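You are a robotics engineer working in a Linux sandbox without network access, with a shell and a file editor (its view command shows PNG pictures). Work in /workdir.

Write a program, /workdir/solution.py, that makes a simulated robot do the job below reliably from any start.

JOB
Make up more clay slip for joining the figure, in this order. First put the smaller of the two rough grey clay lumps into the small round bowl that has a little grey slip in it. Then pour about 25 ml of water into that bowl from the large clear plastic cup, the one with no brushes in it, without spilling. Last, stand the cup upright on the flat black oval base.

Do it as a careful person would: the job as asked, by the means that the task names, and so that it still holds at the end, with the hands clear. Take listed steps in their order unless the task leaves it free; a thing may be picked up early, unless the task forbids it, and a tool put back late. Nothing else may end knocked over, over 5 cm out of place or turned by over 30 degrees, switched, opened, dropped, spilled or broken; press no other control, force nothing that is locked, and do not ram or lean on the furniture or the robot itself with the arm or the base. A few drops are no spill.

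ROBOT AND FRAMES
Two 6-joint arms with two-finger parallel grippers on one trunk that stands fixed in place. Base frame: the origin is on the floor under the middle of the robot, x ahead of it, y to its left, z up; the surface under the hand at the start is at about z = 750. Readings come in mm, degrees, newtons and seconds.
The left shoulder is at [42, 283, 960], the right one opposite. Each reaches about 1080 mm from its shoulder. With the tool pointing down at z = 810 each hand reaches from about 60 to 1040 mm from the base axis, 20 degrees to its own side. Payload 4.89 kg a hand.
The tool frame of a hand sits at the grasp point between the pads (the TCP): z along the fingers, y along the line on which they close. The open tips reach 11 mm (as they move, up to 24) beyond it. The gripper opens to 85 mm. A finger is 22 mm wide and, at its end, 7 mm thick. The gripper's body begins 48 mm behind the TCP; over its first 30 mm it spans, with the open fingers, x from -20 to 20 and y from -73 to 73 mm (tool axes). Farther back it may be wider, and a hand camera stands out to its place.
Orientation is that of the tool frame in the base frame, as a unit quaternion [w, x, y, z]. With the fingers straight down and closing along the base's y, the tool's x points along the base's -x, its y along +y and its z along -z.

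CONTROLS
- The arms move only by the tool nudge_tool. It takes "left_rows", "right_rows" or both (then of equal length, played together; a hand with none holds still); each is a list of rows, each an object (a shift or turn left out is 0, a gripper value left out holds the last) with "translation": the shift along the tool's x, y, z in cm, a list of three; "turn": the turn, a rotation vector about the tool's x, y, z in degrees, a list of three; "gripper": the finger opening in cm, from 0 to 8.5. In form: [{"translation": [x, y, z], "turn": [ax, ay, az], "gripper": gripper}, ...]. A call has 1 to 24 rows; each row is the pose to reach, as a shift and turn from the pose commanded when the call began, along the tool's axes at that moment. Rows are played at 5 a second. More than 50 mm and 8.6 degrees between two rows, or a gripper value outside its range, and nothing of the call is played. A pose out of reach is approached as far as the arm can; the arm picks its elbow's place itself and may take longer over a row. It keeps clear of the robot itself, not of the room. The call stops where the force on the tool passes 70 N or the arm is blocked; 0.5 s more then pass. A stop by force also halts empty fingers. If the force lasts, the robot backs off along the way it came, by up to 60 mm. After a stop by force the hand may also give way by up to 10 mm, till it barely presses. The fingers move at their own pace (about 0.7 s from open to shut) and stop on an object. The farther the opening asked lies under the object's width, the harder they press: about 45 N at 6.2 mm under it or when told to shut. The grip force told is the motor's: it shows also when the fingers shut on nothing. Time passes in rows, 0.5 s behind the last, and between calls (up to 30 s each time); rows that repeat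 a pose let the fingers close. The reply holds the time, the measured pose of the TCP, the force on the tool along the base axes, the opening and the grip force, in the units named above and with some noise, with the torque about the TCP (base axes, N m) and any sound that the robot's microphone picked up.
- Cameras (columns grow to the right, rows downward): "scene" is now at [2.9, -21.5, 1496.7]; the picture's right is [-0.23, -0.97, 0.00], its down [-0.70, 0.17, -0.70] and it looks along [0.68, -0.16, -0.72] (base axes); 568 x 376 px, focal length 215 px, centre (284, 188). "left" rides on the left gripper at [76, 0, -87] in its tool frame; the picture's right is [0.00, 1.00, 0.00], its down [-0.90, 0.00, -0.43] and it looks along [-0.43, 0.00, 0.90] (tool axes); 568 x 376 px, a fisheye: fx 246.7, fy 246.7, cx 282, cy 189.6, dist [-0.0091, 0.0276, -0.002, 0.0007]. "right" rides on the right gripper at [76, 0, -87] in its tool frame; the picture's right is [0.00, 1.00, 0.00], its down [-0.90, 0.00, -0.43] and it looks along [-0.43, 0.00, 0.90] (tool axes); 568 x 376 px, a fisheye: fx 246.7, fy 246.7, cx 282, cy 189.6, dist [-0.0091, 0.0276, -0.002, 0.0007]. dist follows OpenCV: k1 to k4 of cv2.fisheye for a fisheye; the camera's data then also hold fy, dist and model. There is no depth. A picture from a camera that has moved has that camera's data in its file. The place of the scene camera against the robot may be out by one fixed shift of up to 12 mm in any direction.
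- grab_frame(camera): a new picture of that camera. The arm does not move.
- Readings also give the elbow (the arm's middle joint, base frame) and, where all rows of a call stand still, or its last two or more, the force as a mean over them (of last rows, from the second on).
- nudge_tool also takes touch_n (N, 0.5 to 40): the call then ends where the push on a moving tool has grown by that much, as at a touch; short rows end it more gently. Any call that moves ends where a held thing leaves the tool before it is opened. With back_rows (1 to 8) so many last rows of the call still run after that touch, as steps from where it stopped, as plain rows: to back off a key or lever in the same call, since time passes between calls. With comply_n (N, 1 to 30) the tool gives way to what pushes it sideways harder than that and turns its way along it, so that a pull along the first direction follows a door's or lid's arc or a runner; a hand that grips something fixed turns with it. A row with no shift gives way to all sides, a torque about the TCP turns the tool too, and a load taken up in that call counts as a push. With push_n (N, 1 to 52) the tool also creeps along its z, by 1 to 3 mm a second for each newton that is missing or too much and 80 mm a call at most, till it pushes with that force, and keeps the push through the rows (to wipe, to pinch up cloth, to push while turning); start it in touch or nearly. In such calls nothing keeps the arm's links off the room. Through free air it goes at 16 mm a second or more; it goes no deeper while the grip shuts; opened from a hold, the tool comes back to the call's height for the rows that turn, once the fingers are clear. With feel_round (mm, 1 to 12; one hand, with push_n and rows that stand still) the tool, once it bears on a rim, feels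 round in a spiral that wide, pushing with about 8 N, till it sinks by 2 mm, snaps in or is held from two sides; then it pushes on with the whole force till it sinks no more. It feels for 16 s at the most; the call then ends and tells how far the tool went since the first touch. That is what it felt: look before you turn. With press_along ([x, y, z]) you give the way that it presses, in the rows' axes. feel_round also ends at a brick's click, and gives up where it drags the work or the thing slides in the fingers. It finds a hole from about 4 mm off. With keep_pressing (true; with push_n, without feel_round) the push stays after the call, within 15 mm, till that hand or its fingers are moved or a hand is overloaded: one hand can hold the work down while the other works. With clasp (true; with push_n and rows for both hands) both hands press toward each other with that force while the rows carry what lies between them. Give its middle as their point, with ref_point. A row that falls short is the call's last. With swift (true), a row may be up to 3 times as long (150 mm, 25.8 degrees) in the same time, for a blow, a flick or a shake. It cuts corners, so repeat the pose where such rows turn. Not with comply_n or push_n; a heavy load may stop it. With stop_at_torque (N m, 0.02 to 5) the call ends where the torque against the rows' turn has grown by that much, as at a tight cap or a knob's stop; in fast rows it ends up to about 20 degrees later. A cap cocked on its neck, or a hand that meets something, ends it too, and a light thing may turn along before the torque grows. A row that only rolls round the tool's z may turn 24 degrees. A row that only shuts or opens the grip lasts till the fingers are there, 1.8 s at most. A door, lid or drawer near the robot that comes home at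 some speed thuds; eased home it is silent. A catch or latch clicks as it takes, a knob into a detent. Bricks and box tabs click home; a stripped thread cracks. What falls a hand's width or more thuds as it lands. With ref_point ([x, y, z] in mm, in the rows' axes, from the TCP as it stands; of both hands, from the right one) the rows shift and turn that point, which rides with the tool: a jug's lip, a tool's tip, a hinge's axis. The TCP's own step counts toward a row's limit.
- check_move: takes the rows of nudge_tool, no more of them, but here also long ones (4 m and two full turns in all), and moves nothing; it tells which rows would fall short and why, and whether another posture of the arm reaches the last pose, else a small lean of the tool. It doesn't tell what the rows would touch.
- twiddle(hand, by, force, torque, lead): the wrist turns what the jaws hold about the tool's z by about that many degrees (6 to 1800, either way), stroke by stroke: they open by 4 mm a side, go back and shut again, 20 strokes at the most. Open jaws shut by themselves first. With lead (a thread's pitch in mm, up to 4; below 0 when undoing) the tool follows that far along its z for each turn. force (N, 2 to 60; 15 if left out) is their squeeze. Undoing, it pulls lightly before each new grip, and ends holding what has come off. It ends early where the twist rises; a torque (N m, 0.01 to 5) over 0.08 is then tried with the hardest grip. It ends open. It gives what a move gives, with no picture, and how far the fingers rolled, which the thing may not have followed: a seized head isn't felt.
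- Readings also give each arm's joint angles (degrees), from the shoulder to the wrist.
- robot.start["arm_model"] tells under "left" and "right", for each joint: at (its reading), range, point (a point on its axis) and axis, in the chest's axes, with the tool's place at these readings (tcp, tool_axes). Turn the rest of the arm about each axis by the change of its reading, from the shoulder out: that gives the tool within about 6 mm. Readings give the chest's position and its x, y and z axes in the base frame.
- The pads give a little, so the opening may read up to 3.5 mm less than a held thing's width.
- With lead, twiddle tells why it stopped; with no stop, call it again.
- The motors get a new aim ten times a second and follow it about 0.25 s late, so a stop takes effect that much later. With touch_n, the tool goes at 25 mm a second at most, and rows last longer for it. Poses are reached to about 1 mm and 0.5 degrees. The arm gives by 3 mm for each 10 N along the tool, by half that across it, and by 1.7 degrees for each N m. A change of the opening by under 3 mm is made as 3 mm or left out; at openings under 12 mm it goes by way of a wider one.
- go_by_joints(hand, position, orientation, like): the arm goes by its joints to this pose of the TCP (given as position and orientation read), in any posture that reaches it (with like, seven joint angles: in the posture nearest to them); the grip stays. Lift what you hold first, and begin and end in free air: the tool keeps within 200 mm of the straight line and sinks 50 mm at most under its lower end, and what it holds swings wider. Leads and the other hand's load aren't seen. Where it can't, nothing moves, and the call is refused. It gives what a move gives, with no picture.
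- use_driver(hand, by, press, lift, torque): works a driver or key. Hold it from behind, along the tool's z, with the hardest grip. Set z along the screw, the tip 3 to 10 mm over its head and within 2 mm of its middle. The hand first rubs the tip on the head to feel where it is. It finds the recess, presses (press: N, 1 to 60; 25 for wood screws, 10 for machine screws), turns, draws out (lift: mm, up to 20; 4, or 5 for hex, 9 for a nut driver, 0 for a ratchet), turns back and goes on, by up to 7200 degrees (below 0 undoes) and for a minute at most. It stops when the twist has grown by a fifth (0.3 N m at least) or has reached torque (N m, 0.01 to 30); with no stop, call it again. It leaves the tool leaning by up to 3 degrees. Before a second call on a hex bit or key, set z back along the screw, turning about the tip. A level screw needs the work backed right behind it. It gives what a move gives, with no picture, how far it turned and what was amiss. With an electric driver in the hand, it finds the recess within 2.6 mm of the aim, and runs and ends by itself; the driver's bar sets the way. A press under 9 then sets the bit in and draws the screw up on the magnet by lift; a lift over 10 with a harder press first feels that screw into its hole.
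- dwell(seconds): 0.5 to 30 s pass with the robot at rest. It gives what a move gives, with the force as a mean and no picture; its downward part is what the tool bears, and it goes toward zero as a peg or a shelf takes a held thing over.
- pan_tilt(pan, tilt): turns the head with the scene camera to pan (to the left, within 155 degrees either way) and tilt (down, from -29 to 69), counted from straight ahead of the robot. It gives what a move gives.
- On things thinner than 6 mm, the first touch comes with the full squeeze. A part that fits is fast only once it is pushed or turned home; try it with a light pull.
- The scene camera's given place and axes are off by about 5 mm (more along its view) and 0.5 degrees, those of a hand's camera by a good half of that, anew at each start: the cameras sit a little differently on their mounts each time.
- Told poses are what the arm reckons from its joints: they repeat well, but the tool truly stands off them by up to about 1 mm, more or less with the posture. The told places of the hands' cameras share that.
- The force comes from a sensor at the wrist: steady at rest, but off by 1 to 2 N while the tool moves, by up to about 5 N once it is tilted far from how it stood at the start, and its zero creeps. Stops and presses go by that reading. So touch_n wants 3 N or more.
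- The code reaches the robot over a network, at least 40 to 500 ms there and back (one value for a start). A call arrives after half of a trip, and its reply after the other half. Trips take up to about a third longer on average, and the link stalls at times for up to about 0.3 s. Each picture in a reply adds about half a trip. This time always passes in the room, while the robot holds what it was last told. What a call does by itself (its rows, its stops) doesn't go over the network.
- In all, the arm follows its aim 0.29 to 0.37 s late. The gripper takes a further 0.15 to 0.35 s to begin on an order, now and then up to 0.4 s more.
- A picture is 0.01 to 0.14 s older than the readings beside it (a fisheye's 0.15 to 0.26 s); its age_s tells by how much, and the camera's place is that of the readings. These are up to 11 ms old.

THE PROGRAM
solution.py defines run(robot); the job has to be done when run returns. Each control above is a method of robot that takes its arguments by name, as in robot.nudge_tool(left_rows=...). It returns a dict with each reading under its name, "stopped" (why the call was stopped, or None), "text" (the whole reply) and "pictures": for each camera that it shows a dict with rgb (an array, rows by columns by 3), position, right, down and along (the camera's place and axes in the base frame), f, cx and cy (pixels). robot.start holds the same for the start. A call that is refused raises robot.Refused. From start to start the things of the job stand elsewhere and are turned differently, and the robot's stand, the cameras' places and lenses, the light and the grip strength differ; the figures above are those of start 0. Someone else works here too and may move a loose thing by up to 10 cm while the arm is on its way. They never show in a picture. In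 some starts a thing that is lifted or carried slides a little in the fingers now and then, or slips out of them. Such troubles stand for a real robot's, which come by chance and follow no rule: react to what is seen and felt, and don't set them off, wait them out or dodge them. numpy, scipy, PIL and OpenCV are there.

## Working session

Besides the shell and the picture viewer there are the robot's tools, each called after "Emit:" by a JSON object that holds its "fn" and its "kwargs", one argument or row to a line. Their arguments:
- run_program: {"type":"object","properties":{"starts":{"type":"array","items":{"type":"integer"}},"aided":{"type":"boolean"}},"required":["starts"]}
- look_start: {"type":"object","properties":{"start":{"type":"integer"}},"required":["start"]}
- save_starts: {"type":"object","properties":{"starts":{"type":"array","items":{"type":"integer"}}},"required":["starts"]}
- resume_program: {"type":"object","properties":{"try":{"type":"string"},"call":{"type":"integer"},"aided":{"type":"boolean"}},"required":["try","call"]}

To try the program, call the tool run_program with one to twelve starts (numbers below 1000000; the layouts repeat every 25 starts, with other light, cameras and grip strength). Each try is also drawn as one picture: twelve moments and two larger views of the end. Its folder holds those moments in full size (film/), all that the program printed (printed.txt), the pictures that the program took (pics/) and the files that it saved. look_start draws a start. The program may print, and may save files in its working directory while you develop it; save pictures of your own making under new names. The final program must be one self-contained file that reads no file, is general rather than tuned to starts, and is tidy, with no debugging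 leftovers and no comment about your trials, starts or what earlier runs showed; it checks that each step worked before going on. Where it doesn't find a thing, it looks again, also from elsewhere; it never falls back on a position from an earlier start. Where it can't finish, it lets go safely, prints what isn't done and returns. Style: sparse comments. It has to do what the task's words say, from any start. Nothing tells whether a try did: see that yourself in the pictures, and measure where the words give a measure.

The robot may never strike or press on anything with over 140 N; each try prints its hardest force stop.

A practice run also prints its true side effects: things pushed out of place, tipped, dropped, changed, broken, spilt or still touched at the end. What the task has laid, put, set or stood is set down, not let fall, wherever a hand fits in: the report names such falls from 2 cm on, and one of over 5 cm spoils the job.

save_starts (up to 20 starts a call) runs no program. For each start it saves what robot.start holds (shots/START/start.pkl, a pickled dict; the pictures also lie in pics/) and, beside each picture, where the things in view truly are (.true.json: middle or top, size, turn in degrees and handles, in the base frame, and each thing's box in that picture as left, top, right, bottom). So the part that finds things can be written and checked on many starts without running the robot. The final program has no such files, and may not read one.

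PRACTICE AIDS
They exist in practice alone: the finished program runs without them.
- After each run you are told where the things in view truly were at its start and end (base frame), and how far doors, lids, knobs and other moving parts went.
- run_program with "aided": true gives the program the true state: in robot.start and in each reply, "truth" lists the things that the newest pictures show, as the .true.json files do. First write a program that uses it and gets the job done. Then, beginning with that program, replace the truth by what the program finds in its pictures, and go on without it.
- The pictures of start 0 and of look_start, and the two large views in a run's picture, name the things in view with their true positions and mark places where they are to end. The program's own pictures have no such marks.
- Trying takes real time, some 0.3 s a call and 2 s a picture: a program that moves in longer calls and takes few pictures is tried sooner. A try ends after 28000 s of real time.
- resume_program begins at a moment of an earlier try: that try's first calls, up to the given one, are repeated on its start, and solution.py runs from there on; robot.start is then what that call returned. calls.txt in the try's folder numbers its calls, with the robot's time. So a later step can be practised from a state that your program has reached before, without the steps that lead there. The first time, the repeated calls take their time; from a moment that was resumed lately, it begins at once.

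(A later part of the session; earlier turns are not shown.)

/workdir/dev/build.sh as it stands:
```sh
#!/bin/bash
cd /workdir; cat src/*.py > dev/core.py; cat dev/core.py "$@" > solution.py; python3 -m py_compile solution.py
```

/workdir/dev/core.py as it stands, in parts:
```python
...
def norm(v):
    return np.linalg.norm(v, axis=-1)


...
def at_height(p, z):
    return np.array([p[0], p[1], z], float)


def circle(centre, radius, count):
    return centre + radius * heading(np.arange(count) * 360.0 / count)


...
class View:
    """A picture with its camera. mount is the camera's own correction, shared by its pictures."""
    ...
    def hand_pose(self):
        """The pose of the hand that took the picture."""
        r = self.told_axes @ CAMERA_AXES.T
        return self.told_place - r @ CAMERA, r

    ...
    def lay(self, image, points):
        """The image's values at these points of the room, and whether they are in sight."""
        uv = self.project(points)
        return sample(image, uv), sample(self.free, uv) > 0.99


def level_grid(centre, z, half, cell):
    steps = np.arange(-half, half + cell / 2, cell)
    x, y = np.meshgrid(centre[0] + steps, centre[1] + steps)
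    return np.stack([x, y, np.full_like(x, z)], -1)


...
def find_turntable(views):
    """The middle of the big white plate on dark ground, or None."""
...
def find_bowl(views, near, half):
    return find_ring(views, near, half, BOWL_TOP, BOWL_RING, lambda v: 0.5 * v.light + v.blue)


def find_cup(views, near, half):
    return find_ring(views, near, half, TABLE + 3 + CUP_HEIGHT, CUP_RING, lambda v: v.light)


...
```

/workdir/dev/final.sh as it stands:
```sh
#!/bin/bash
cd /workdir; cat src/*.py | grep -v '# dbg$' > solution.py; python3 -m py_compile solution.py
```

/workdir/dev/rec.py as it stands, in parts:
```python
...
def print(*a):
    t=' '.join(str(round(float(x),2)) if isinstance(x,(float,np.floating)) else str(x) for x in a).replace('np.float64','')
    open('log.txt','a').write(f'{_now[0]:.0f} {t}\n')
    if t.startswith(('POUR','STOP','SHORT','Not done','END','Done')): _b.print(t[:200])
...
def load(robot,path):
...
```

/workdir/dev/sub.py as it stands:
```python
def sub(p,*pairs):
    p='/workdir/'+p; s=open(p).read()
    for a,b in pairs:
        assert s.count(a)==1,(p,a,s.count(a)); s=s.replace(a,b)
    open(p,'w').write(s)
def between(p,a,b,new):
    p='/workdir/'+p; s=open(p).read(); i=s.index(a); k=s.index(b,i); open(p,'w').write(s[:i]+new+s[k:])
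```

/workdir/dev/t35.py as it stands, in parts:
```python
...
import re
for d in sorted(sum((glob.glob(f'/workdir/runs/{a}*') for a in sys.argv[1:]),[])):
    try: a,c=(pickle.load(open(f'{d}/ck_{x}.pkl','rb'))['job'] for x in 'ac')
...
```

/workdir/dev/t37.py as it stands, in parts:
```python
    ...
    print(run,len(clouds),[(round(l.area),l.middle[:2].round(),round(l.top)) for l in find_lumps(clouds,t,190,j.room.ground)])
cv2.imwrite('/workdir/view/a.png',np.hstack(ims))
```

Emit:
{"fn": "run_program", "kwargs": {
  "starts": [111,214,302,406,523,605,707,820,901,1004]
}}

```text
start 111: the program ran to its end; ended at 267 s after 126 calls; force stops 0; side effects: none; picture: runs/049_start111/film.png
truly, at the start (base frame, mm): small clay lump middle [498.0, -891.0, 820.0]; slip bowl middle [615.0, -719.0, 770.0], turned -135.0 degrees; clear water cup middle [447.0, -1151.0, 804.0], turned 173.0 degrees; black oval base middle [65.0, -886.0, 754.0], turned 148.0 degrees; big clay lump middle [608.0, -880.0, 821.0]; turntable plate middle [567.0, -898.0, 804.0], turned to -0.0 degrees (shut 0.0, open 360.0); cream plastic smoother middle [645.0, -659.0, 751.0], turned -51.0 degrees; clay-crusted tub middle [725.0, -618.0, 812.0], turned -95.0 degrees; blue paint tube middle [686.0, -725.0, 761.0], turned -81.0 degrees; grey wooden stick middle [670.0, -780.0, 754.0], turned -71.0 degrees; white turntable middle [567.0, -898.0, 772.0], turned -135.0 degrees; blue ball tool middle [725.0, -684.0, 756.0], turned 131.0 degrees; lid middle [758.0, -667.0, 764.0], turned -61.0 degrees
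truly, at the end (base frame, mm): small clay lump middle [615.0, -718.0, 764.0]; slip bowl middle [615.0, -719.0, 770.0], turned -135.0 degrees; clear water cup middle [63.0, -885.0, 813.0], turned 74.0 degrees; black oval base middle [65.0, -886.0, 754.0], turned 148.0 degrees; spray button middle [349.0, -1043.0, 876.0], slid to -0.0 (shut 0.0, open 6.0); clay rabbit charm middle [227.0, -1186.0, 809.0], turned -163.0 degrees; small spray bottle middle [349.0, -1043.0, 807.0], turned -135.0 degrees; paint-stained tissue middle [290.0, -1108.0, 751.0], its own corners [[213.0, -1043.0, 750.0], [190.0, -1116.0, 751.0], [367.0, -1172.0, 751.0], [390.0, -1100.0, 751.0]], 100% lying open; clay cat charm middle [238.0, -1233.0, 809.0], turned -130.0 degrees; grey tissue middle [289.0, -1127.0, 750.0], its own corners [[191.0, -1071.0, 750.0], [181.0, -1159.0, 750.0], [388.0, -1183.0, 750.0], [398.0, -1096.0, 750.0]], 100% lying open; paint-stained foam tray middle [148.0, -1297.0, 821.0], turned -139.0 degrees; white drying plate middle [203.0, -1273.0, 802.0], turned -135.0 degrees; grey plastic dish middle [203.0, -1273.0, 780.0], turned -135.0 degrees; blue plastic dish middle [203.0, -1273.0, 772.0], turned -135.0 degrees
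truly, parts that move: turntable plate turns from 0 (shut) to 360 (open) degrees: -0 at the start, -0 to 0.1 on the way, 0.1 at the end; spray button slides from 0 (shut) to 6 (open) mm: -0 at the start, -0 to -0 on the way, -0 at the end
Done: the lump and 29 ml of water are in the bowl, the cup is on the base.

start 214: the program ran to its end; ended at 282 s after 132 calls; force stops 0; side effects: none; picture: runs/049_start214/film.png
truly, at the start (base frame, mm): small clay lump middle [682.0, 22.0, 820.0]; slip bowl middle [643.0, 226.0, 770.0], turned -90.0 degrees; clear water cup middle [584.0, -214.0, 804.0], turned 17.0 degrees; black oval base middle [455.0, -37.0, 754.0], turned -137.0 degrees; clay-crusted tub middle [650.0, 376.0, 812.0], turned -50.0 degrees; spray button middle [685.0, -191.0, 876.0], slid to -0.0 (shut 0.0, open 6.0); lid middle [771.0, 503.0, 831.0], turned -90.0 degrees; lid middle [826.0, 427.0, 835.0], turned -50.0 degrees; yellow paint pot middle [712.0, 386.0, 764.0], turned -16.0 degrees; lid middle [708.0, 364.0, 764.0], turned -16.0 degrees; blue ball tool middle [696.0, 329.0, 756.0], turned 176.0 degrees; white glue bottle middle [771.0, 503.0, 794.0], turned -90.0 degrees; gesso jar middle [825.0, 427.0, 796.0], turned -50.0 degrees; cream plastic smoother middle [622.0, 290.0, 751.0], turned -6.0 degrees; blue paint tube middle [698.0, 272.0, 761.0], turned -36.0 degrees; small spray bottle middle [685.0, -191.0, 807.0], turned -90.0 degrees
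truly, at the end (base frame, mm): small clay lump middle [643.0, 227.0, 765.0]; slip bowl middle [643.0, 227.0, 770.0], turned -90.0 degrees; clear water cup middle [455.0, -37.0, 813.0], turned 114.0 degrees; black oval base middle [455.0, -37.0, 754.0], turned -137.0 degrees; spray button middle [685.0, -191.0, 876.0], slid to -0.0 (shut 0.0, open 6.0); white pen middle [520.0, -183.0, 754.0], turned 108.0 degrees; turntable plate middle [736.0, 65.0, 804.0], turned to -0.1 degrees (shut 0.0, open 360.0); pink smoothing stick middle [669.0, -105.0, 752.0], turned -149.0 degrees; small spray bottle middle [685.0, -191.0, 807.0], turned -90.0 degrees; big clay lump middle [752.0, 107.0, 821.0]; blue hook tool middle [741.0, -106.0, 754.0], turned -127.0 degrees; pink-tipped stick middle [716.0, 213.0, 754.0], turned -31.0 degrees; paint-stained tissue middle [688.0, -278.0, 751.0], its own corners [[588.0, -287.0, 750.0], [623.0, -355.0, 751.0], [788.0, -270.0, 751.0], [754.0, -202.0, 751.0]], 100% lying open; grey wooden stick middle [725.0, 222.0, 754.0], turned -26.0 degrees; cream plastic smoother middle [622.0, 290.0, 751.0], turned -6.0 degrees; grey tissue middle [702.0, -293.0, 750.0], its own corners [[593.0, -323.0, 750.0], [647.0, -392.0, 750.0], [811.0, -263.0, 750.0], [756.0, -194.0, 750.0]], 100% lying open
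truly, parts that move: spray button slides from 0 (shut) to 6 (open) mm: -0 at the start, -0 to -0 on the way, -0 at the end; turntable plate turns from 0 (shut) to 360 (open) degrees: -0 at the start, -0.1 to -0 on the way, -0.1 at the end
Done: the lump and 25 ml of water are in the bowl, the cup is on the base.

start 302: the program ran to its end; ended at 233 s after 121 calls; force stops 0; side effects: none; picture: runs/049_start302/film.png
truly, at the start (base frame, mm): small clay lump middle [632.0, 72.0, 820.0]; slip bowl middle [593.0, 276.0, 770.0], turned -90.0 degrees; clear water cup middle [780.0, -148.0, 804.0], turned -142.0 degrees; black oval base middle [344.0, -139.0, 754.0], turned 43.0 degrees; spray button middle [635.0, -141.0, 876.0], slid to -0.0 (shut 0.0, open 6.0); clay-crusted tub middle [600.0, 426.0, 812.0], turned -50.0 degrees; small spray bottle middle [635.0, -141.0, 807.0], turned -90.0 degrees; lid middle [776.0, 477.0, 835.0], turned -50.0 degrees; lid middle [721.0, 553.0, 831.0], turned -90.0 degrees; lid middle [658.0, 414.0, 764.0], turned -16.0 degrees; clay rabbit charm middle [649.0, -328.0, 809.0], turned -118.0 degrees; yellow paint pot middle [662.0, 436.0, 764.0], turned -16.0 degrees; blue ball tool middle [646.0, 379.0, 756.0], turned 176.0 degrees; blue paint tube middle [648.0, 322.0, 761.0], turned -36.0 degrees; cream plastic smoother middle [572.0, 340.0, 751.0], turned -6.0 degrees; clay cat charm middle [690.0, -354.0, 809.0], turned -85.0 degrees
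truly, at the end (base frame, mm): small clay lump middle [591.0, 277.0, 764.0]; slip bowl middle [593.0, 276.0, 770.0], turned -90.0 degrees; clear water cup middle [345.0, -139.0, 813.0], turned -58.0 degrees; black oval base middle [344.0, -139.0, 754.0], turned 43.0 degrees; spray button middle [635.0, -141.0, 876.0], slid to -0.0 (shut 0.0, open 6.0); small spray bottle middle [635.0, -141.0, 807.0], turned -90.0 degrees; pink smoothing stick middle [619.0, -55.0, 752.0], turned -149.0 degrees; paint-stained tissue middle [638.0, -228.0, 751.0], its own corners [[538.0, -237.0, 750.0], [573.0, -305.0, 751.0], [738.0, -220.0, 751.0], [704.0, -152.0, 751.0]], 100% lying open; clay rabbit charm middle [649.0, -328.0, 809.0], turned -118.0 degrees; grey tissue middle [652.0, -243.0, 750.0], its own corners [[543.0, -273.0, 750.0], [597.0, -342.0, 750.0], [761.0, -213.0, 750.0], [706.0, -144.0, 750.0]], 100% lying open; small split ring middle [613.0, -358.0, 799.0], turned -90.0 degrees; blue hook tool middle [691.0, -56.0, 754.0], turned -127.0 degrees; turntable plate middle [686.0, 115.0, 804.0], turned to -0.1 degrees (shut 0.0, open 360.0); clay cat charm middle [690.0, -354.0, 809.0], turned -85.0 degrees; white plastic spoon middle [615.0, 850.0, 751.0], turned -90.0 degrees; big clay lump middle [702.0, 157.0, 821.0]
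truly, parts that move: spray button slides from 0 (shut) to 6 (open) mm: -0 at the start, -0 to -0 on the way, -0 at the end; turntable plate turns from 0 (shut) to 360 (open) degrees: -0 at the start, -0.1 to -0 on the way, -0.1 at the end
Done: the lump and 26 ml of water are in the bowl, the cup is on the base.

start 406: the program ran to its end; ended at 226 s after 113 calls; force stops 0; side effects: none; picture: runs/049_start406/film.png
truly, at the start (base frame, mm): small clay lump middle [682.0, 72.0, 820.0]; slip bowl middle [643.0, 276.0, 770.0], turned -90.0 degrees; clear water cup middle [830.0, -148.0, 804.0], turned -142.0 degrees; black oval base middle [466.0, 159.0, 754.0], turned 144.0 degrees; spray button middle [685.0, -141.0, 876.0], slid to -0.0 (shut 0.0, open 6.0); small spray bottle middle [685.0, -141.0, 807.0], turned -90.0 degrees; pink smoothing stick middle [669.0, -55.0, 752.0], turned -149.0 degrees; blue hook tool middle [741.0, -56.0, 754.0], turned -127.0 degrees; clay-crusted tub middle [650.0, 426.0, 812.0], turned -50.0 degrees; turntable plate middle [736.0, 115.0, 804.0], turned to -0.0 degrees (shut 0.0, open 360.0); big clay lump middle [752.0, 157.0, 821.0]; paint-stained tissue middle [688.0, -228.0, 751.0], its own corners [[588.0, -237.0, 750.0], [623.0, -305.0, 751.0], [788.0, -220.0, 751.0], [754.0, -152.0, 751.0]], 100% lying open; grey tissue middle [702.0, -243.0, 750.0], its own corners [[593.0, -273.0, 750.0], [647.0, -342.0, 750.0], [811.0, -213.0, 750.0], [756.0, -144.0, 750.0]], 100% lying open; cream plastic smoother middle [622.0, 340.0, 751.0], turned -6.0 degrees; clay rabbit charm middle [699.0, -328.0, 809.0], turned -118.0 degrees; lid middle [708.0, 414.0, 764.0], turned -16.0 degrees
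truly, at the end (base frame, mm): small clay lump middle [642.0, 277.0, 764.0]; slip bowl middle [643.0, 277.0, 770.0], turned -90.0 degrees; clear water cup middle [466.0, 160.0, 813.0], turned -19.0 degrees; black oval base middle [466.0, 159.0, 754.0], turned 144.0 degrees; turntable plate middle [736.0, 115.0, 804.0], turned to 0.1 degrees (shut 0.0, open 360.0); big clay lump middle [752.0, 157.0, 821.0]; spray button middle [685.0, -141.0, 876.0], slid to -0.0 (shut 0.0, open 6.0); pink smoothing stick middle [669.0, -55.0, 752.0], turned -149.0 degrees; small spray bottle middle [685.0, -141.0, 807.0], turned -90.0 degrees; cream plastic smoother middle [622.0, 340.0, 751.0], turned -6.0 degrees; grey wooden stick middle [725.0, 272.0, 754.0], turned -26.0 degrees; blue hook tool middle [741.0, -56.0, 754.0], turned -127.0 degrees; blue paint tube middle [698.0, 322.0, 761.0], turned -36.0 degrees; clay-crusted tub middle [650.0, 426.0, 812.0], turned -50.0 degrees; blue ball tool middle [696.0, 379.0, 756.0], turned 176.0 degrees; small split ring middle [663.0, -358.0, 799.0], turned -90.0 degrees
truly, parts that move: spray button slides from 0 (shut) to 6 (open) mm: -0 at the start, -0 to -0 on the way, -0 at the end; turntable plate turns from 0 (shut) to 360 (open) degrees: -0 at the start, -0 to 0.1 on the way, 0.1 at the end
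Done: the lump and 24 ml of water are in the bowl, the cup is on the base.

start 523: the program ran to its end; ended at 232 s after 122 calls; force stops 0; side effects: none; picture: runs/049_start523/film.png
truly, at the start (base frame, mm): small clay lump middle [732.0, 22.0, 820.0]; slip bowl middle [693.0, 226.0, 770.0], turned -90.0 degrees; clear water cup middle [880.0, -198.0, 804.0], turned -142.0 degrees; black oval base middle [460.0, 13.0, 754.0], turned 61.0 degrees; spray button middle [735.0, -191.0, 876.0], slid to -0.0 (shut 0.0, open 6.0); clay-crusted tub middle [700.0, 376.0, 812.0], turned -50.0 degrees; small spray bottle middle [735.0, -191.0, 807.0], turned -90.0 degrees; lid middle [821.0, 503.0, 831.0], turned -90.0 degrees; lid middle [758.0, 364.0, 764.0], turned -16.0 degrees; yellow paint pot middle [762.0, 386.0, 764.0], turned -16.0 degrees; cream plastic smoother middle [672.0, 290.0, 751.0], turned -6.0 degrees; pink smoothing stick middle [719.0, -105.0, 752.0], turned -149.0 degrees; lid middle [876.0, 427.0, 835.0], turned -50.0 degrees; blue ball tool middle [746.0, 329.0, 756.0], turned 176.0 degrees; white glue bottle middle [821.0, 503.0, 794.0], turned -90.0 degrees; blue paint tube middle [748.0, 272.0, 761.0], turned -36.0 degrees
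truly, at the end (base frame, mm): small clay lump middle [693.0, 226.0, 764.0]; slip bowl middle [693.0, 226.0, 770.0], turned -90.0 degrees; clear water cup middle [461.0, 12.0, 813.0], turned -25.0 degrees; black oval base middle [460.0, 13.0, 754.0], turned 61.0 degrees; spray button middle [735.0, -191.0, 876.0], slid to -0.0 (shut 0.0, open 6.0); pink smoothing stick middle [719.0, -105.0, 752.0], turned -149.0 degrees; small spray bottle middle [735.0, -191.0, 807.0], turned -90.0 degrees; small split ring middle [713.0, -408.0, 799.0], turned -90.0 degrees; turntable plate middle [786.0, 65.0, 804.0], turned to 0.1 degrees (shut 0.0, open 360.0); clay rabbit charm middle [749.0, -378.0, 809.0], turned -118.0 degrees; big clay lump middle [802.0, 107.0, 821.0]; blue hook tool middle [791.0, -106.0, 754.0], turned -127.0 degrees; paint-stained foam tray middle [772.0, -512.0, 821.0], turned -94.0 degrees; white turntable middle [786.0, 65.0, 772.0], turned -90.0 degrees; clay cat charm middle [790.0, -404.0, 809.0], turned -85.0 degrees; white drying plate middle [794.0, -457.0, 802.0], turned -90.0 degrees
truly, parts that move: spray button slides from 0 (shut) to 6 (open) mm: -0 at the start, -0 to -0 on the way, -0 at the end; turntable plate turns from 0 (shut) to 360 (open) degrees: -0 at the start, -0 to 0.3 on the way, 0.1 at the end
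Done: the lump and 28 ml of water are in the bowl, the cup is on the base.

start 605: the program ran to its end; ended at 253 s after 131 calls; force stops 0; side effects: none; picture: runs/049_start605/film.png
truly, at the start (base frame, mm): small clay lump middle [732.0, 72.0, 820.0]; slip bowl middle [693.0, 277.0, 770.0], turned -90.0 degrees; clear water cup middle [880.0, -148.0, 804.0], turned -142.0 degrees; black oval base middle [435.0, -21.0, 754.0], turned -65.0 degrees; spray button middle [735.0, -141.0, 876.0], slid to -0.0 (shut 0.0, open 6.0); clay-crusted tub middle [700.0, 426.0, 812.0], turned -50.0 degrees; cream plastic smoother middle [672.0, 340.0, 751.0], turned -6.0 degrees; small spray bottle middle [735.0, -141.0, 807.0], turned -90.0 degrees; blue paint tube middle [748.0, 322.0, 761.0], turned -36.0 degrees; lid middle [757.0, 414.0, 764.0], turned -16.0 degrees; blue ball tool middle [746.0, 379.0, 756.0], turned 176.0 degrees; yellow paint pot middle [762.0, 436.0, 764.0], turned -16.0 degrees; grey wooden stick middle [775.0, 272.0, 754.0], turned -26.0 degrees; big clay lump middle [802.0, 157.0, 821.0]; pink smoothing stick middle [719.0, -54.0, 752.0], turned -149.0 degrees; clay rabbit charm middle [749.0, -328.0, 809.0], turned -118.0 degrees
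truly, at the end (base frame, mm): small clay lump middle [693.0, 276.0, 764.0]; slip bowl middle [693.0, 277.0, 770.0], turned -90.0 degrees; clear water cup middle [434.0, -23.0, 813.0], turned -32.0 degrees; black oval base middle [435.0, -21.0, 754.0], turned -65.0 degrees; spray button middle [735.0, -141.0, 876.0], slid to -0.0 (shut 0.0, open 6.0); pink smoothing stick middle [719.0, -54.0, 752.0], turned -149.0 degrees; small spray bottle middle [735.0, -141.0, 807.0], turned -90.0 degrees; turntable plate middle [786.0, 115.0, 804.0], turned to -0.1 degrees (shut 0.0, open 360.0); big clay lump middle [802.0, 157.0, 821.0]; blue hook tool middle [791.0, -56.0, 754.0], turned -127.0 degrees; paint-stained tissue middle [738.0, -228.0, 751.0], its own corners [[638.0, -237.0, 750.0], [673.0, -305.0, 751.0], [839.0, -219.0, 751.0], [804.0, -152.0, 751.0]], 100% lying open; grey tissue middle [752.0, -243.0, 750.0], its own corners [[643.0, -272.0, 750.0], [697.0, -342.0, 750.0], [861.0, -213.0, 750.0], [806.0, -144.0, 750.0]], 100% lying open
truly, parts that move: spray button slides from 0 (shut) to 6 (open) mm: -0 at the start, -0 to -0 on the way, -0 at the end; turntable plate turns from 0 (shut) to 360 (open) degrees: -0 at the start, -0.1 to -0 on the way, -0.1 at the end
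Done: the lump and 24 ml of water are in the bowl, the cup is on the base.

start 707: the program ran to its end; ended at 295 s after 137 calls; force stops 0; side effects: none; picture: runs/049_start707/film.png
truly, at the start (base frame, mm): small clay lump middle [632.0, -28.0, 820.0]; slip bowl middle [593.0, 176.0, 770.0], turned -90.0 degrees; clear water cup middle [780.0, -248.0, 804.0], turned -142.0 degrees; black oval base middle [467.0, -1.0, 754.0], turned -165.0 degrees; spray button middle [635.0, -241.0, 876.0], slid to -0.0 (shut 0.0, open 6.0); small spray bottle middle [635.0, -241.0, 807.0], turned -90.0 degrees; clay rabbit charm middle [649.0, -428.0, 809.0], turned -118.0 degrees; paint-stained tissue middle [638.0, -328.0, 751.0], its own corners [[538.0, -337.0, 750.0], [573.0, -405.0, 751.0], [738.0, -320.0, 751.0], [704.0, -252.0, 751.0]], 100% lying open; grey tissue middle [652.0, -343.0, 750.0], its own corners [[543.0, -373.0, 750.0], [597.0, -442.0, 750.0], [761.0, -313.0, 750.0], [706.0, -244.0, 750.0]], 100% lying open; pink smoothing stick middle [619.0, -155.0, 752.0], turned -149.0 degrees; clay cat charm middle [690.0, -454.0, 809.0], turned -85.0 degrees; blue hook tool middle [691.0, -156.0, 754.0], turned -127.0 degrees; small split ring middle [613.0, -458.0, 799.0], turned -90.0 degrees; lid middle [855.0, -222.0, 822.0], turned -162.0 degrees; clay bear charm middle [742.0, -455.0, 808.0], turned -77.0 degrees; small varnish bottle middle [855.0, -222.0, 788.0], turned -162.0 degrees
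truly, at the end (base frame, mm): small clay lump middle [590.0, 177.0, 764.0]; slip bowl middle [593.0, 176.0, 770.0], turned -90.0 degrees; clear water cup middle [467.0, 0.0, 813.0], turned -20.0 degrees; black oval base middle [467.0, -1.0, 754.0], turned -165.0 degrees; big clay lump middle [702.0, 57.0, 821.0]; turntable plate middle [686.0, 15.0, 804.0], turned to -0.0 degrees (shut 0.0, open 360.0); spray button middle [635.0, -241.0, 876.0], slid to -0.0 (shut 0.0, open 6.0); pink-tipped stick middle [666.0, 163.0, 754.0], turned -31.0 degrees; pink smoothing stick middle [619.0, -155.0, 752.0], turned -149.0 degrees; toothpick middle [572.0, 219.0, 751.0], turned -29.0 degrees; grey wooden stick middle [675.0, 172.0, 754.0], turned -26.0 degrees; blue paint tube middle [648.0, 222.0, 761.0], turned -36.0 degrees; cream plastic smoother middle [572.0, 240.0, 751.0], turned -6.0 degrees; blue hook tool middle [691.0, -156.0, 754.0], turned -127.0 degrees; small spray bottle middle [635.0, -241.0, 807.0], turned -90.0 degrees; clay-crusted tub middle [600.0, 326.0, 812.0], turned -50.0 degrees
truly, parts that move: spray button slides from 0 (shut) to 6 (open) mm: -0 at the start, -0 to -0 on the way, -0 at the end; turntable plate turns from 0 (shut) to 360 (open) degrees: -0 at the start, -0 to 0.1 on the way, -0 at the end
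Done: the lump and 24 ml of water are in the bowl, the cup is on the base.

start 820: the program ran to its end; ended at 255 s after 123 calls; force stops 0; side effects: none; picture: runs/049_start820/film.png
truly, at the start (base frame, mm): small clay lump middle [682.0, 22.0, 820.0]; slip bowl middle [643.0, 226.0, 770.0], turned -90.0 degrees; clear water cup middle [830.0, -198.0, 804.0], turned -142.0 degrees; black oval base middle [353.0, -256.0, 754.0], turned 91.0 degrees; spray button middle [685.0, -191.0, 876.0], slid to -0.0 (shut 0.0, open 6.0); small spray bottle middle [685.0, -191.0, 807.0], turned -90.0 degrees; clay-crusted tub middle [650.0, 376.0, 812.0], turned -50.0 degrees; clay rabbit charm middle [699.0, -378.0, 809.0], turned -118.0 degrees; small split ring middle [663.0, -408.0, 799.0], turned -90.0 degrees; cream plastic smoother middle [622.0, 290.0, 751.0], turned -6.0 degrees; big clay lump middle [752.0, 107.0, 821.0]; paint-stained tissue middle [688.0, -278.0, 751.0], its own corners [[588.0, -287.0, 750.0], [623.0, -355.0, 751.0], [788.0, -270.0, 751.0], [754.0, -202.0, 751.0]], 100% lying open; blue paint tube middle [698.0, 272.0, 761.0], turned -36.0 degrees; grey tissue middle [702.0, -293.0, 750.0], its own corners [[593.0, -323.0, 750.0], [647.0, -392.0, 750.0], [811.0, -263.0, 750.0], [756.0, -194.0, 750.0]], 100% lying open; pink smoothing stick middle [669.0, -105.0, 752.0], turned -149.0 degrees; clay cat charm middle [740.0, -404.0, 809.0], turned -85.0 degrees
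truly, at the end (base frame, mm): small clay lump middle [644.0, 227.0, 765.0]; slip bowl middle [643.0, 226.0, 770.0], turned -90.0 degrees; clear water cup middle [353.0, -255.0, 813.0], turned -86.0 degrees; black oval base middle [353.0, -256.0, 754.0], turned 91.0 degrees; small spray bottle middle [685.0, -191.0, 807.0], turned -90.0 degrees; small split ring middle [663.0, -408.0, 799.0], turned -90.0 degrees; clay rabbit charm middle [699.0, -378.0, 809.0], turned -118.0 degrees; paint-stained tissue middle [688.0, -278.0, 751.0], its own corners [[588.0, -287.0, 750.0], [623.0, -355.0, 751.0], [788.0, -270.0, 751.0], [754.0, -202.0, 751.0]], 100% lying open; grey tissue middle [702.0, -293.0, 750.0], its own corners [[593.0, -323.0, 750.0], [647.0, -392.0, 750.0], [811.0, -263.0, 750.0], [756.0, -194.0, 750.0]], 100% lying open; pink smoothing stick middle [669.0, -105.0, 752.0], turned -149.0 degrees; clay cat charm middle [740.0, -404.0, 809.0], turned -85.0 degrees; white drying plate middle [744.0, -457.0, 802.0], turned -90.0 degrees; blue hook tool middle [741.0, -106.0, 754.0], turned -127.0 degrees; paint-stained foam tray middle [722.0, -512.0, 821.0], turned -94.0 degrees; clay bear charm middle [792.0, -405.0, 808.0], turned -77.0 degrees
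truly, parts that move: spray button slides from 0 (shut) to 6 (open) mm: -0 at the start, -0 to -0 on the way, -0 at the end; turntable plate turns from 0 (shut) to 360 (open) degrees: -0 at the start, -0 to 0.5 on the way, 0.2 at the end
Done: the lump and 26 ml of water are in the bowl, the cup is on the base.

start 901: the program ran to its end; ended at 277 s after 125 calls; force stops 0; side effects: none; picture: runs/049_start901/film.png
truly, at the start (base frame, mm): small clay lump middle [632.0, -28.0, 820.0]; slip bowl middle [593.0, 176.0, 770.0], turned -90.0 degrees; clear water cup middle [780.0, -248.0, 804.0], turned -142.0 degrees; black oval base middle [419.0, -311.0, 754.0], turned 68.0 degrees; spray button middle [635.0, -241.0, 876.0], slid to -0.0 (shut 0.0, open 6.0); clay-crusted tub middle [600.0, 326.0, 812.0], turned -50.0 degrees; big clay lump middle [702.0, 57.0, 821.0]; blue paint tube middle [648.0, 222.0, 761.0], turned -36.0 degrees; cream plastic smoother middle [572.0, 240.0, 751.0], turned -6.0 degrees; pink-tipped stick middle [666.0, 163.0, 754.0], turned -31.0 degrees; grey wooden stick middle [675.0, 172.0, 754.0], turned -26.0 degrees; blue ball tool middle [646.0, 279.0, 756.0], turned 176.0 degrees; lid middle [657.0, 314.0, 764.0], turned -16.0 degrees; turntable plate middle [686.0, 15.0, 804.0], turned to -0.0 degrees (shut 0.0, open 360.0); clay rabbit charm middle [649.0, -428.0, 809.0], turned -118.0 degrees; small spray bottle middle [635.0, -241.0, 807.0], turned -90.0 degrees
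truly, at the end (base frame, mm): small clay lump middle [592.0, 177.0, 764.0]; slip bowl middle [593.0, 176.0, 770.0], turned -90.0 degrees; clear water cup middle [420.0, -311.0, 813.0], turned -78.0 degrees; black oval base middle [419.0, -311.0, 754.0], turned 68.0 degrees; spray button middle [635.0, -241.0, 876.0], slid to -0.0 (shut 0.0, open 6.0); small spray bottle middle [635.0, -241.0, 807.0], turned -90.0 degrees; clay rabbit charm middle [649.0, -428.0, 809.0], turned -118.0 degrees; small split ring middle [613.0, -458.0, 799.0], turned -90.0 degrees; paint-stained tissue middle [638.0, -328.0, 751.0], its own corners [[538.0, -337.0, 750.0], [573.0, -405.0, 751.0], [738.0, -320.0, 751.0], [704.0, -252.0, 751.0]], 100% lying open; grey tissue middle [652.0, -343.0, 750.0], its own corners [[543.0, -373.0, 750.0], [597.0, -442.0, 750.0], [761.0, -313.0, 750.0], [706.0, -244.0, 750.0]], 100% lying open; clay cat charm middle [690.0, -454.0, 809.0], turned -85.0 degrees; pink smoothing stick middle [619.0, -155.0, 752.0], turned -149.0 degrees; white drying plate middle [694.0, -507.0, 802.0], turned -90.0 degrees; clay bear charm middle [742.0, -455.0, 808.0], turned -77.0 degrees; paint-stained foam tray middle [672.0, -562.0, 821.0], turned -94.0 degrees; grey plastic dish middle [694.0, -507.0, 780.0], turned -90.0 degrees
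truly, parts that move: spray button slides from 0 (shut) to 6 (open) mm: -0 at the start, -0 to -0 on the way, -0 at the end; turntable plate turns from 0 (shut) to 360 (open) degrees: -0 at the start, -0 to 0.2 on the way, 0.1 at the end
Done: the lump and 27 ml of water are in the bowl, the cup is on the base.

start 1004: the program ran to its end; ended at 259 s after 121 calls; force stops 0; side effects: none; picture: runs/049_start1004/film.png
truly, at the start (base frame, mm): small clay lump middle [732.0, 22.0, 820.0]; slip bowl middle [693.0, 226.0, 770.0], turned -90.0 degrees; clear water cup middle [880.0, -198.0, 804.0], turned -142.0 degrees; black oval base middle [398.0, -224.0, 754.0], turned -113.0 degrees; spray button middle [735.0, -191.0, 876.0], slid to -0.0 (shut 0.0, open 6.0); small spray bottle middle [735.0, -191.0, 807.0], turned -90.0 degrees; clay-crusted tub middle [700.0, 376.0, 812.0], turned -50.0 degrees; clay rabbit charm middle [749.0, -378.0, 809.0], turned -118.0 degrees; pink smoothing stick middle [719.0, -105.0, 752.0], turned -149.0 degrees; paint-stained tissue middle [738.0, -278.0, 751.0], its own corners [[638.0, -287.0, 750.0], [673.0, -355.0, 751.0], [838.0, -270.0, 751.0], [804.0, -202.0, 751.0]], 100% lying open; grey tissue middle [752.0, -293.0, 750.0], its own corners [[643.0, -323.0, 750.0], [697.0, -392.0, 750.0], [861.0, -263.0, 750.0], [806.0, -194.0, 750.0]], 100% lying open; small split ring middle [713.0, -408.0, 799.0], turned -90.0 degrees; blue hook tool middle [791.0, -106.0, 754.0], turned -127.0 degrees; clay cat charm middle [790.0, -404.0, 809.0], turned -85.0 degrees; cream plastic smoother middle [672.0, 290.0, 751.0], turned -6.0 degrees; lid middle [758.0, 364.0, 764.0], turned -16.0 degrees
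truly, at the end (base frame, mm): small clay lump middle [693.0, 227.0, 764.0]; slip bowl middle [693.0, 226.0, 770.0], turned -90.0 degrees; clear water cup middle [399.0, -225.0, 813.0], turned -45.0 degrees; black oval base middle [398.0, -224.0, 754.0], turned -113.0 degrees; small spray bottle middle [735.0, -191.0, 807.0], turned -90.0 degrees; small split ring middle [713.0, -408.0, 799.0], turned -90.0 degrees; pink smoothing stick middle [719.0, -105.0, 752.0], turned -149.0 degrees; paint-stained tissue middle [738.0, -278.0, 751.0], its own corners [[638.0, -287.0, 750.0], [673.0, -355.0, 751.0], [838.0, -270.0, 751.0], [804.0, -202.0, 751.0]], 100% lying open; clay rabbit charm middle [749.0, -378.0, 809.0], turned -118.0 degrees; grey tissue middle [752.0, -293.0, 750.0], its own corners [[643.0, -323.0, 750.0], [697.0, -392.0, 750.0], [861.0, -263.0, 750.0], [806.0, -194.0, 750.0]], 100% lying open; clay cat charm middle [790.0, -404.0, 809.0], turned -85.0 degrees; blue hook tool middle [791.0, -106.0, 754.0], turned -127.0 degrees
truly, parts that move: spray button slides from 0 (shut) to 6 (open) mm: -0 at the start, -0 to -0 on the way, -0 at the end; turntable plate turns from 0 (shut) to 360 (open) degrees: -0 at the start, -0 to 0.2 on the way, 0.1 at the end
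Done: the lump and 23 ml of water are in the bowl, the cup is on the base.
```

View /workdir/runs/049_start111/film.png

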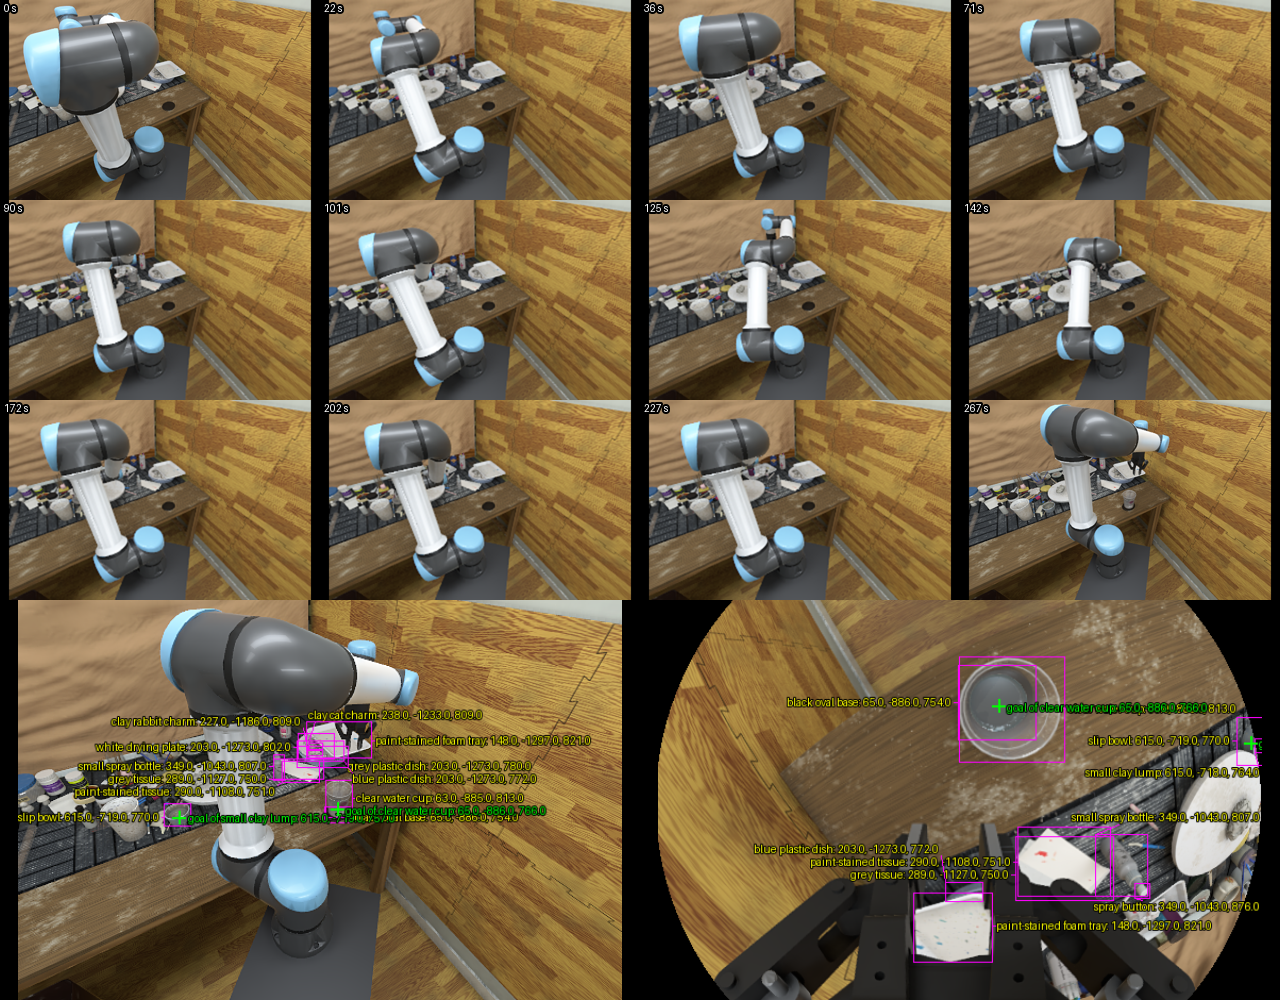

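```bash
cd /workdir; ls runs/049_start111 runs/049_start111/film; ls runs/049_start111/pics | tail -8; cat runs/049_start111/pics/$(ls runs/049_start111/pics | grep json | tail -1); echo; tail -12 runs/049_start111/calls.txt | cut -c1-200
```

```text
runs/049_start111:
calls.txt
film
film.png
pics
printed.txt
solution.py

runs/049_start111/film:
00_0s.png
01_22s.png
02_36s.png
03_71s.png
04_90s.png
05_101s.png
06_125s.png
07_142s.png
08_172s.png
09_202s.png
10_227s.png
11_267s.png
148_right.json
148_right.png
150_right.json
150_right.png
152_right.json
152_right.png
154_right.json
154_right.png
{"position": [6.9, -875.1, 1099.8], "right": [0.9577, 0.2874, -0.001], "down": [0.2597, -0.8637, 0.4319], "along": [0.1233, -0.4139, -0.9019], "f": 246.7, "cx": 282.0, "cy": 189.6, "fy": 246.7, "dist": [-0.0091, 0.0276, -0.002, 0.0007], "model": "fisheye", "age_s": 0.235}
115 246.8 s nudge_tool
116 250.0 s nudge_tool
117 252.2 s nudge_tool
118 256.1 s nudge_tool
119 260.4 s nudge_tool
120 260.5 s grab_frame
121 262.7 s nudge_tool
122 262.9 s grab_frame
123 264.7 s nudge_tool
124 264.9 s grab_frame
125 267.1 s nudge_tool
126 267.3 s grab_frame
```

```bash
cd /workdir; cat > dev/t41.py <<'EOF'
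from off import *
import json
# usage: t41.py run  -> bowl after the pour (best late view) and cup at the end, for a final-file run
def views(d):
    out=[]
    for f in sorted(glob.glob(d+'/pics/*.json')):
        if 'true' in f or 'scene' in f: continue
        p=json.load(open(f)); p['rgb']=cv2.imread(f[:-5]+'.png')[...,::-1]
        out.append(View(p,np.zeros(6),np.zeros((0,3)),np.zeros(0)))
    return out
rows=[]
for d in sorted(glob.glob(f'/workdir/runs/{sys.argv[1]}*'),key=lambda d:int(d.split('start')[1])):
    V=views(d); tilted=[i for i,v in enumerate(V) if v.hand_pose()[1][2,2]>-0.9]
    pl=find_turntable(V[:18]); b=find_bowl(V[:18],pl,400); last=V[tilted[-1]]
    cup=find_cup(V[-4:],V[-1].place,200)
    def top(v,c,half): return cv2.resize(v.lay(v.rgb,level_grid(c,c[2],half,0.5))[0][::-1],(230,230),interpolation=cv2.INTER_AREA)
    late=[v for v in V[tilted[-1]+1:] if v.lay(v.free,circle(b,50,12))[1].all()]
    w=min(late,key=lambda v:norm(v.place-b)) if late else last
    col=np.vstack([top(last,b-[0,0,20],85),top(w,b-[0,0,20],85),top(V[-1],cup-[0,0,50],90)])[...,::-1].copy()
    cv2.putText(col,d[18:],(4,14),0,0.5,(0,255,255),1); rows.append(col)
    print(d[14:],b.round(),cup.round(1))
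while len(rows)%5: rows.append(rows[0]*0)
cv2.imwrite('/workdir/view/a.png',np.vstack([np.hstack(rows[i:i+5]) for i in range(0,len(rows),5)]))
EOF
bash dev/build.sh >/dev/null; bash dev/final.sh; cmp solution.py dev/final_v1.py; cd dev; grep -v '# dbg$' core.py > /tmp/core_clean.py; python3 t41.py 049
```

```text
049_start111 [ 608. -718.  788.] [  58.8 -881.2  862.9]
049_start214 [641. 223. 792.] [456.4 -35.6 862.7]
049_start302 [591. 277. 788.] [ 345.9 -143.7  866.9]
049_start406 [641. 275. 798.] [463.4 159.6 871. ]
049_start523 [693. 226. 792.] [461.1  10.6 868.9]Traceback (most recent call last):
  File "/workdir/dev/t41.py", line 17, in <module>
    late=[v for v in V[tilted[-1]+1:] if v.lay(v.free,circle(b,50,12))[1].all()]
                                                      ~~~~~~^^^^^^^^^
  File "/workdir/dev/core.py", line 61, in circle
    return centre + radius * heading(np.arange(count) * 360.0 / count)
           ~~~~~~~^~~~~~~~~~~~~~~~~~~~~~~~~~~~~~~~~~~~~~~~~~~~~~~~~~~~
TypeError: unsupported operand type(s) for +: 'NoneType' and 'float'
```

```bash
cd /workdir/dev; python3 - <<'EOF'
from sub import *
sub('dev/t41.py',("pl=find_turntable(V[:18]); b=find_bowl(V[:18],pl,400); last","b=true(d,'slip bowl',790); last"),
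("cup=find_cup(V[-4:],V[-1].place,200)","cup=true(d,'black oval base',867)"),
("rows=[]\n","""def true(d,name,z):
    n=int(d.split('start')[1])%25
    for f in glob.glob(f'/workdir/shots/{n}/**/*.true.json',recursive=True):
        for t in json.load(open(f)):
            if t['name']==name: return at_height(t.get('centre') or t.get('middle'),z)
rows=[]
"""),("    print(d[14:],b.round(),cup.round(1))\n",""))
EOF
ls ../shots | head -3; ls ../shots/5/pics; head -c 400 ../shots/5/pics/*scene.true.json; python3 t41.py 049
```

```text
0
1
10
000_left.json
000_left.png
000_left.true.json
000_right.json
000_right.png
000_right.true.json
000_scene.json
000_scene.png
000_scene.true.json
{"time_s": 0.0, "things": [{"name": "small clay lump", "centre": [732.0, 72.0, 820.0], "corners": [[756.0, 70.0, 824.0], [727.0, 103.0, 818.0], [708.0, 70.0, 815.0], [738.0, 45.0, 821.0]], "top_z": 835.0, "box": [252, 121, 269, 133]}, {"name": "slip bowl", "centre": [693.0, 276.0, 770.0], "size": [86.0, 86.0, 41.0], "yaw": -90.0, "tilt": 0, "foot_top_z": [750.0, 791.0], "box": [191, 133, 216, 156]Traceback (most recent call last):
  File "/workdir/dev/t41.py", line 19, in <module>
    b=true(d,'slip bowl',790); last=V[tilted[-1]]
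  File "/workdir/dev/t41.py", line 15, in true
    if t['name']==name: return at_height(t.get('centre') or t.get('middle'),z)
       ~^^^^^^^^
TypeError: string indices must be integers, not 'str'
```

```bash
cd /workdir/dev; sed -i "s/for t in json.load(open(f)):/for t in json.load(open(f))['things']:/" t41.py; python3 t41.py 049 && echo ok
```

```text
ok
```

View /workdir/view/a.png

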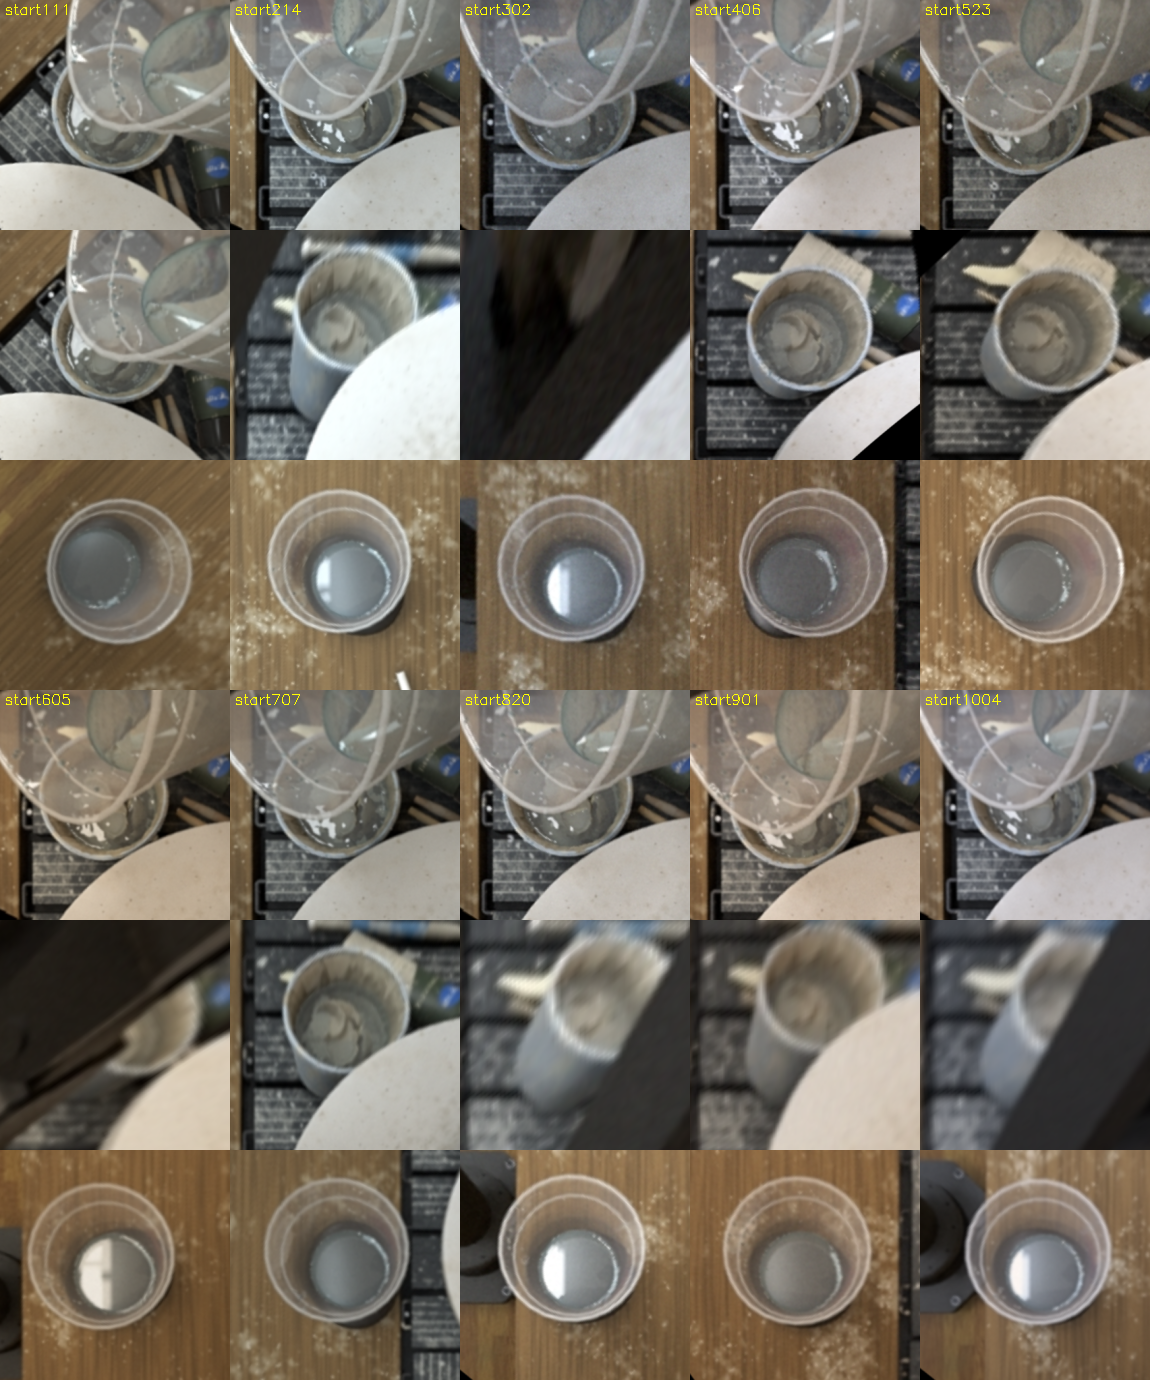

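```bash
cd /workdir/dev; cat > t42.py <<'EOF'
exec(open('t41.py').read().split("rows=[]")[0])
cols=[]
for d in sum((sorted(glob.glob(f'/workdir/runs/{a}')) for a in sys.argv[1:]),[]):
    V=views(d); T=[v for v in V if v.hand_pose()[1][2,2]>-0.9]; b=true(d,'slip bowl',752)
    last=T[-1]; first=min(T[:3],key=lambda v:norm(v.place-last.place))
    col=np.vstack([v.lay(v.rgb,level_grid(b+[0,-25,0],752,95,0.5))[0][::-1] for v in (first,last)])[...,::-1].copy()
    cv2.putText(col,d[18:],(4,14),0,0.5,(0,255,255),1); cols.append(col)
cv2.imwrite('/workdir/view/a.png',np.hstack(cols))
EOF
python3 t42.py 049_start214 049_start302 049_start406 049_start523 && echo ok
```

```text
ok
```

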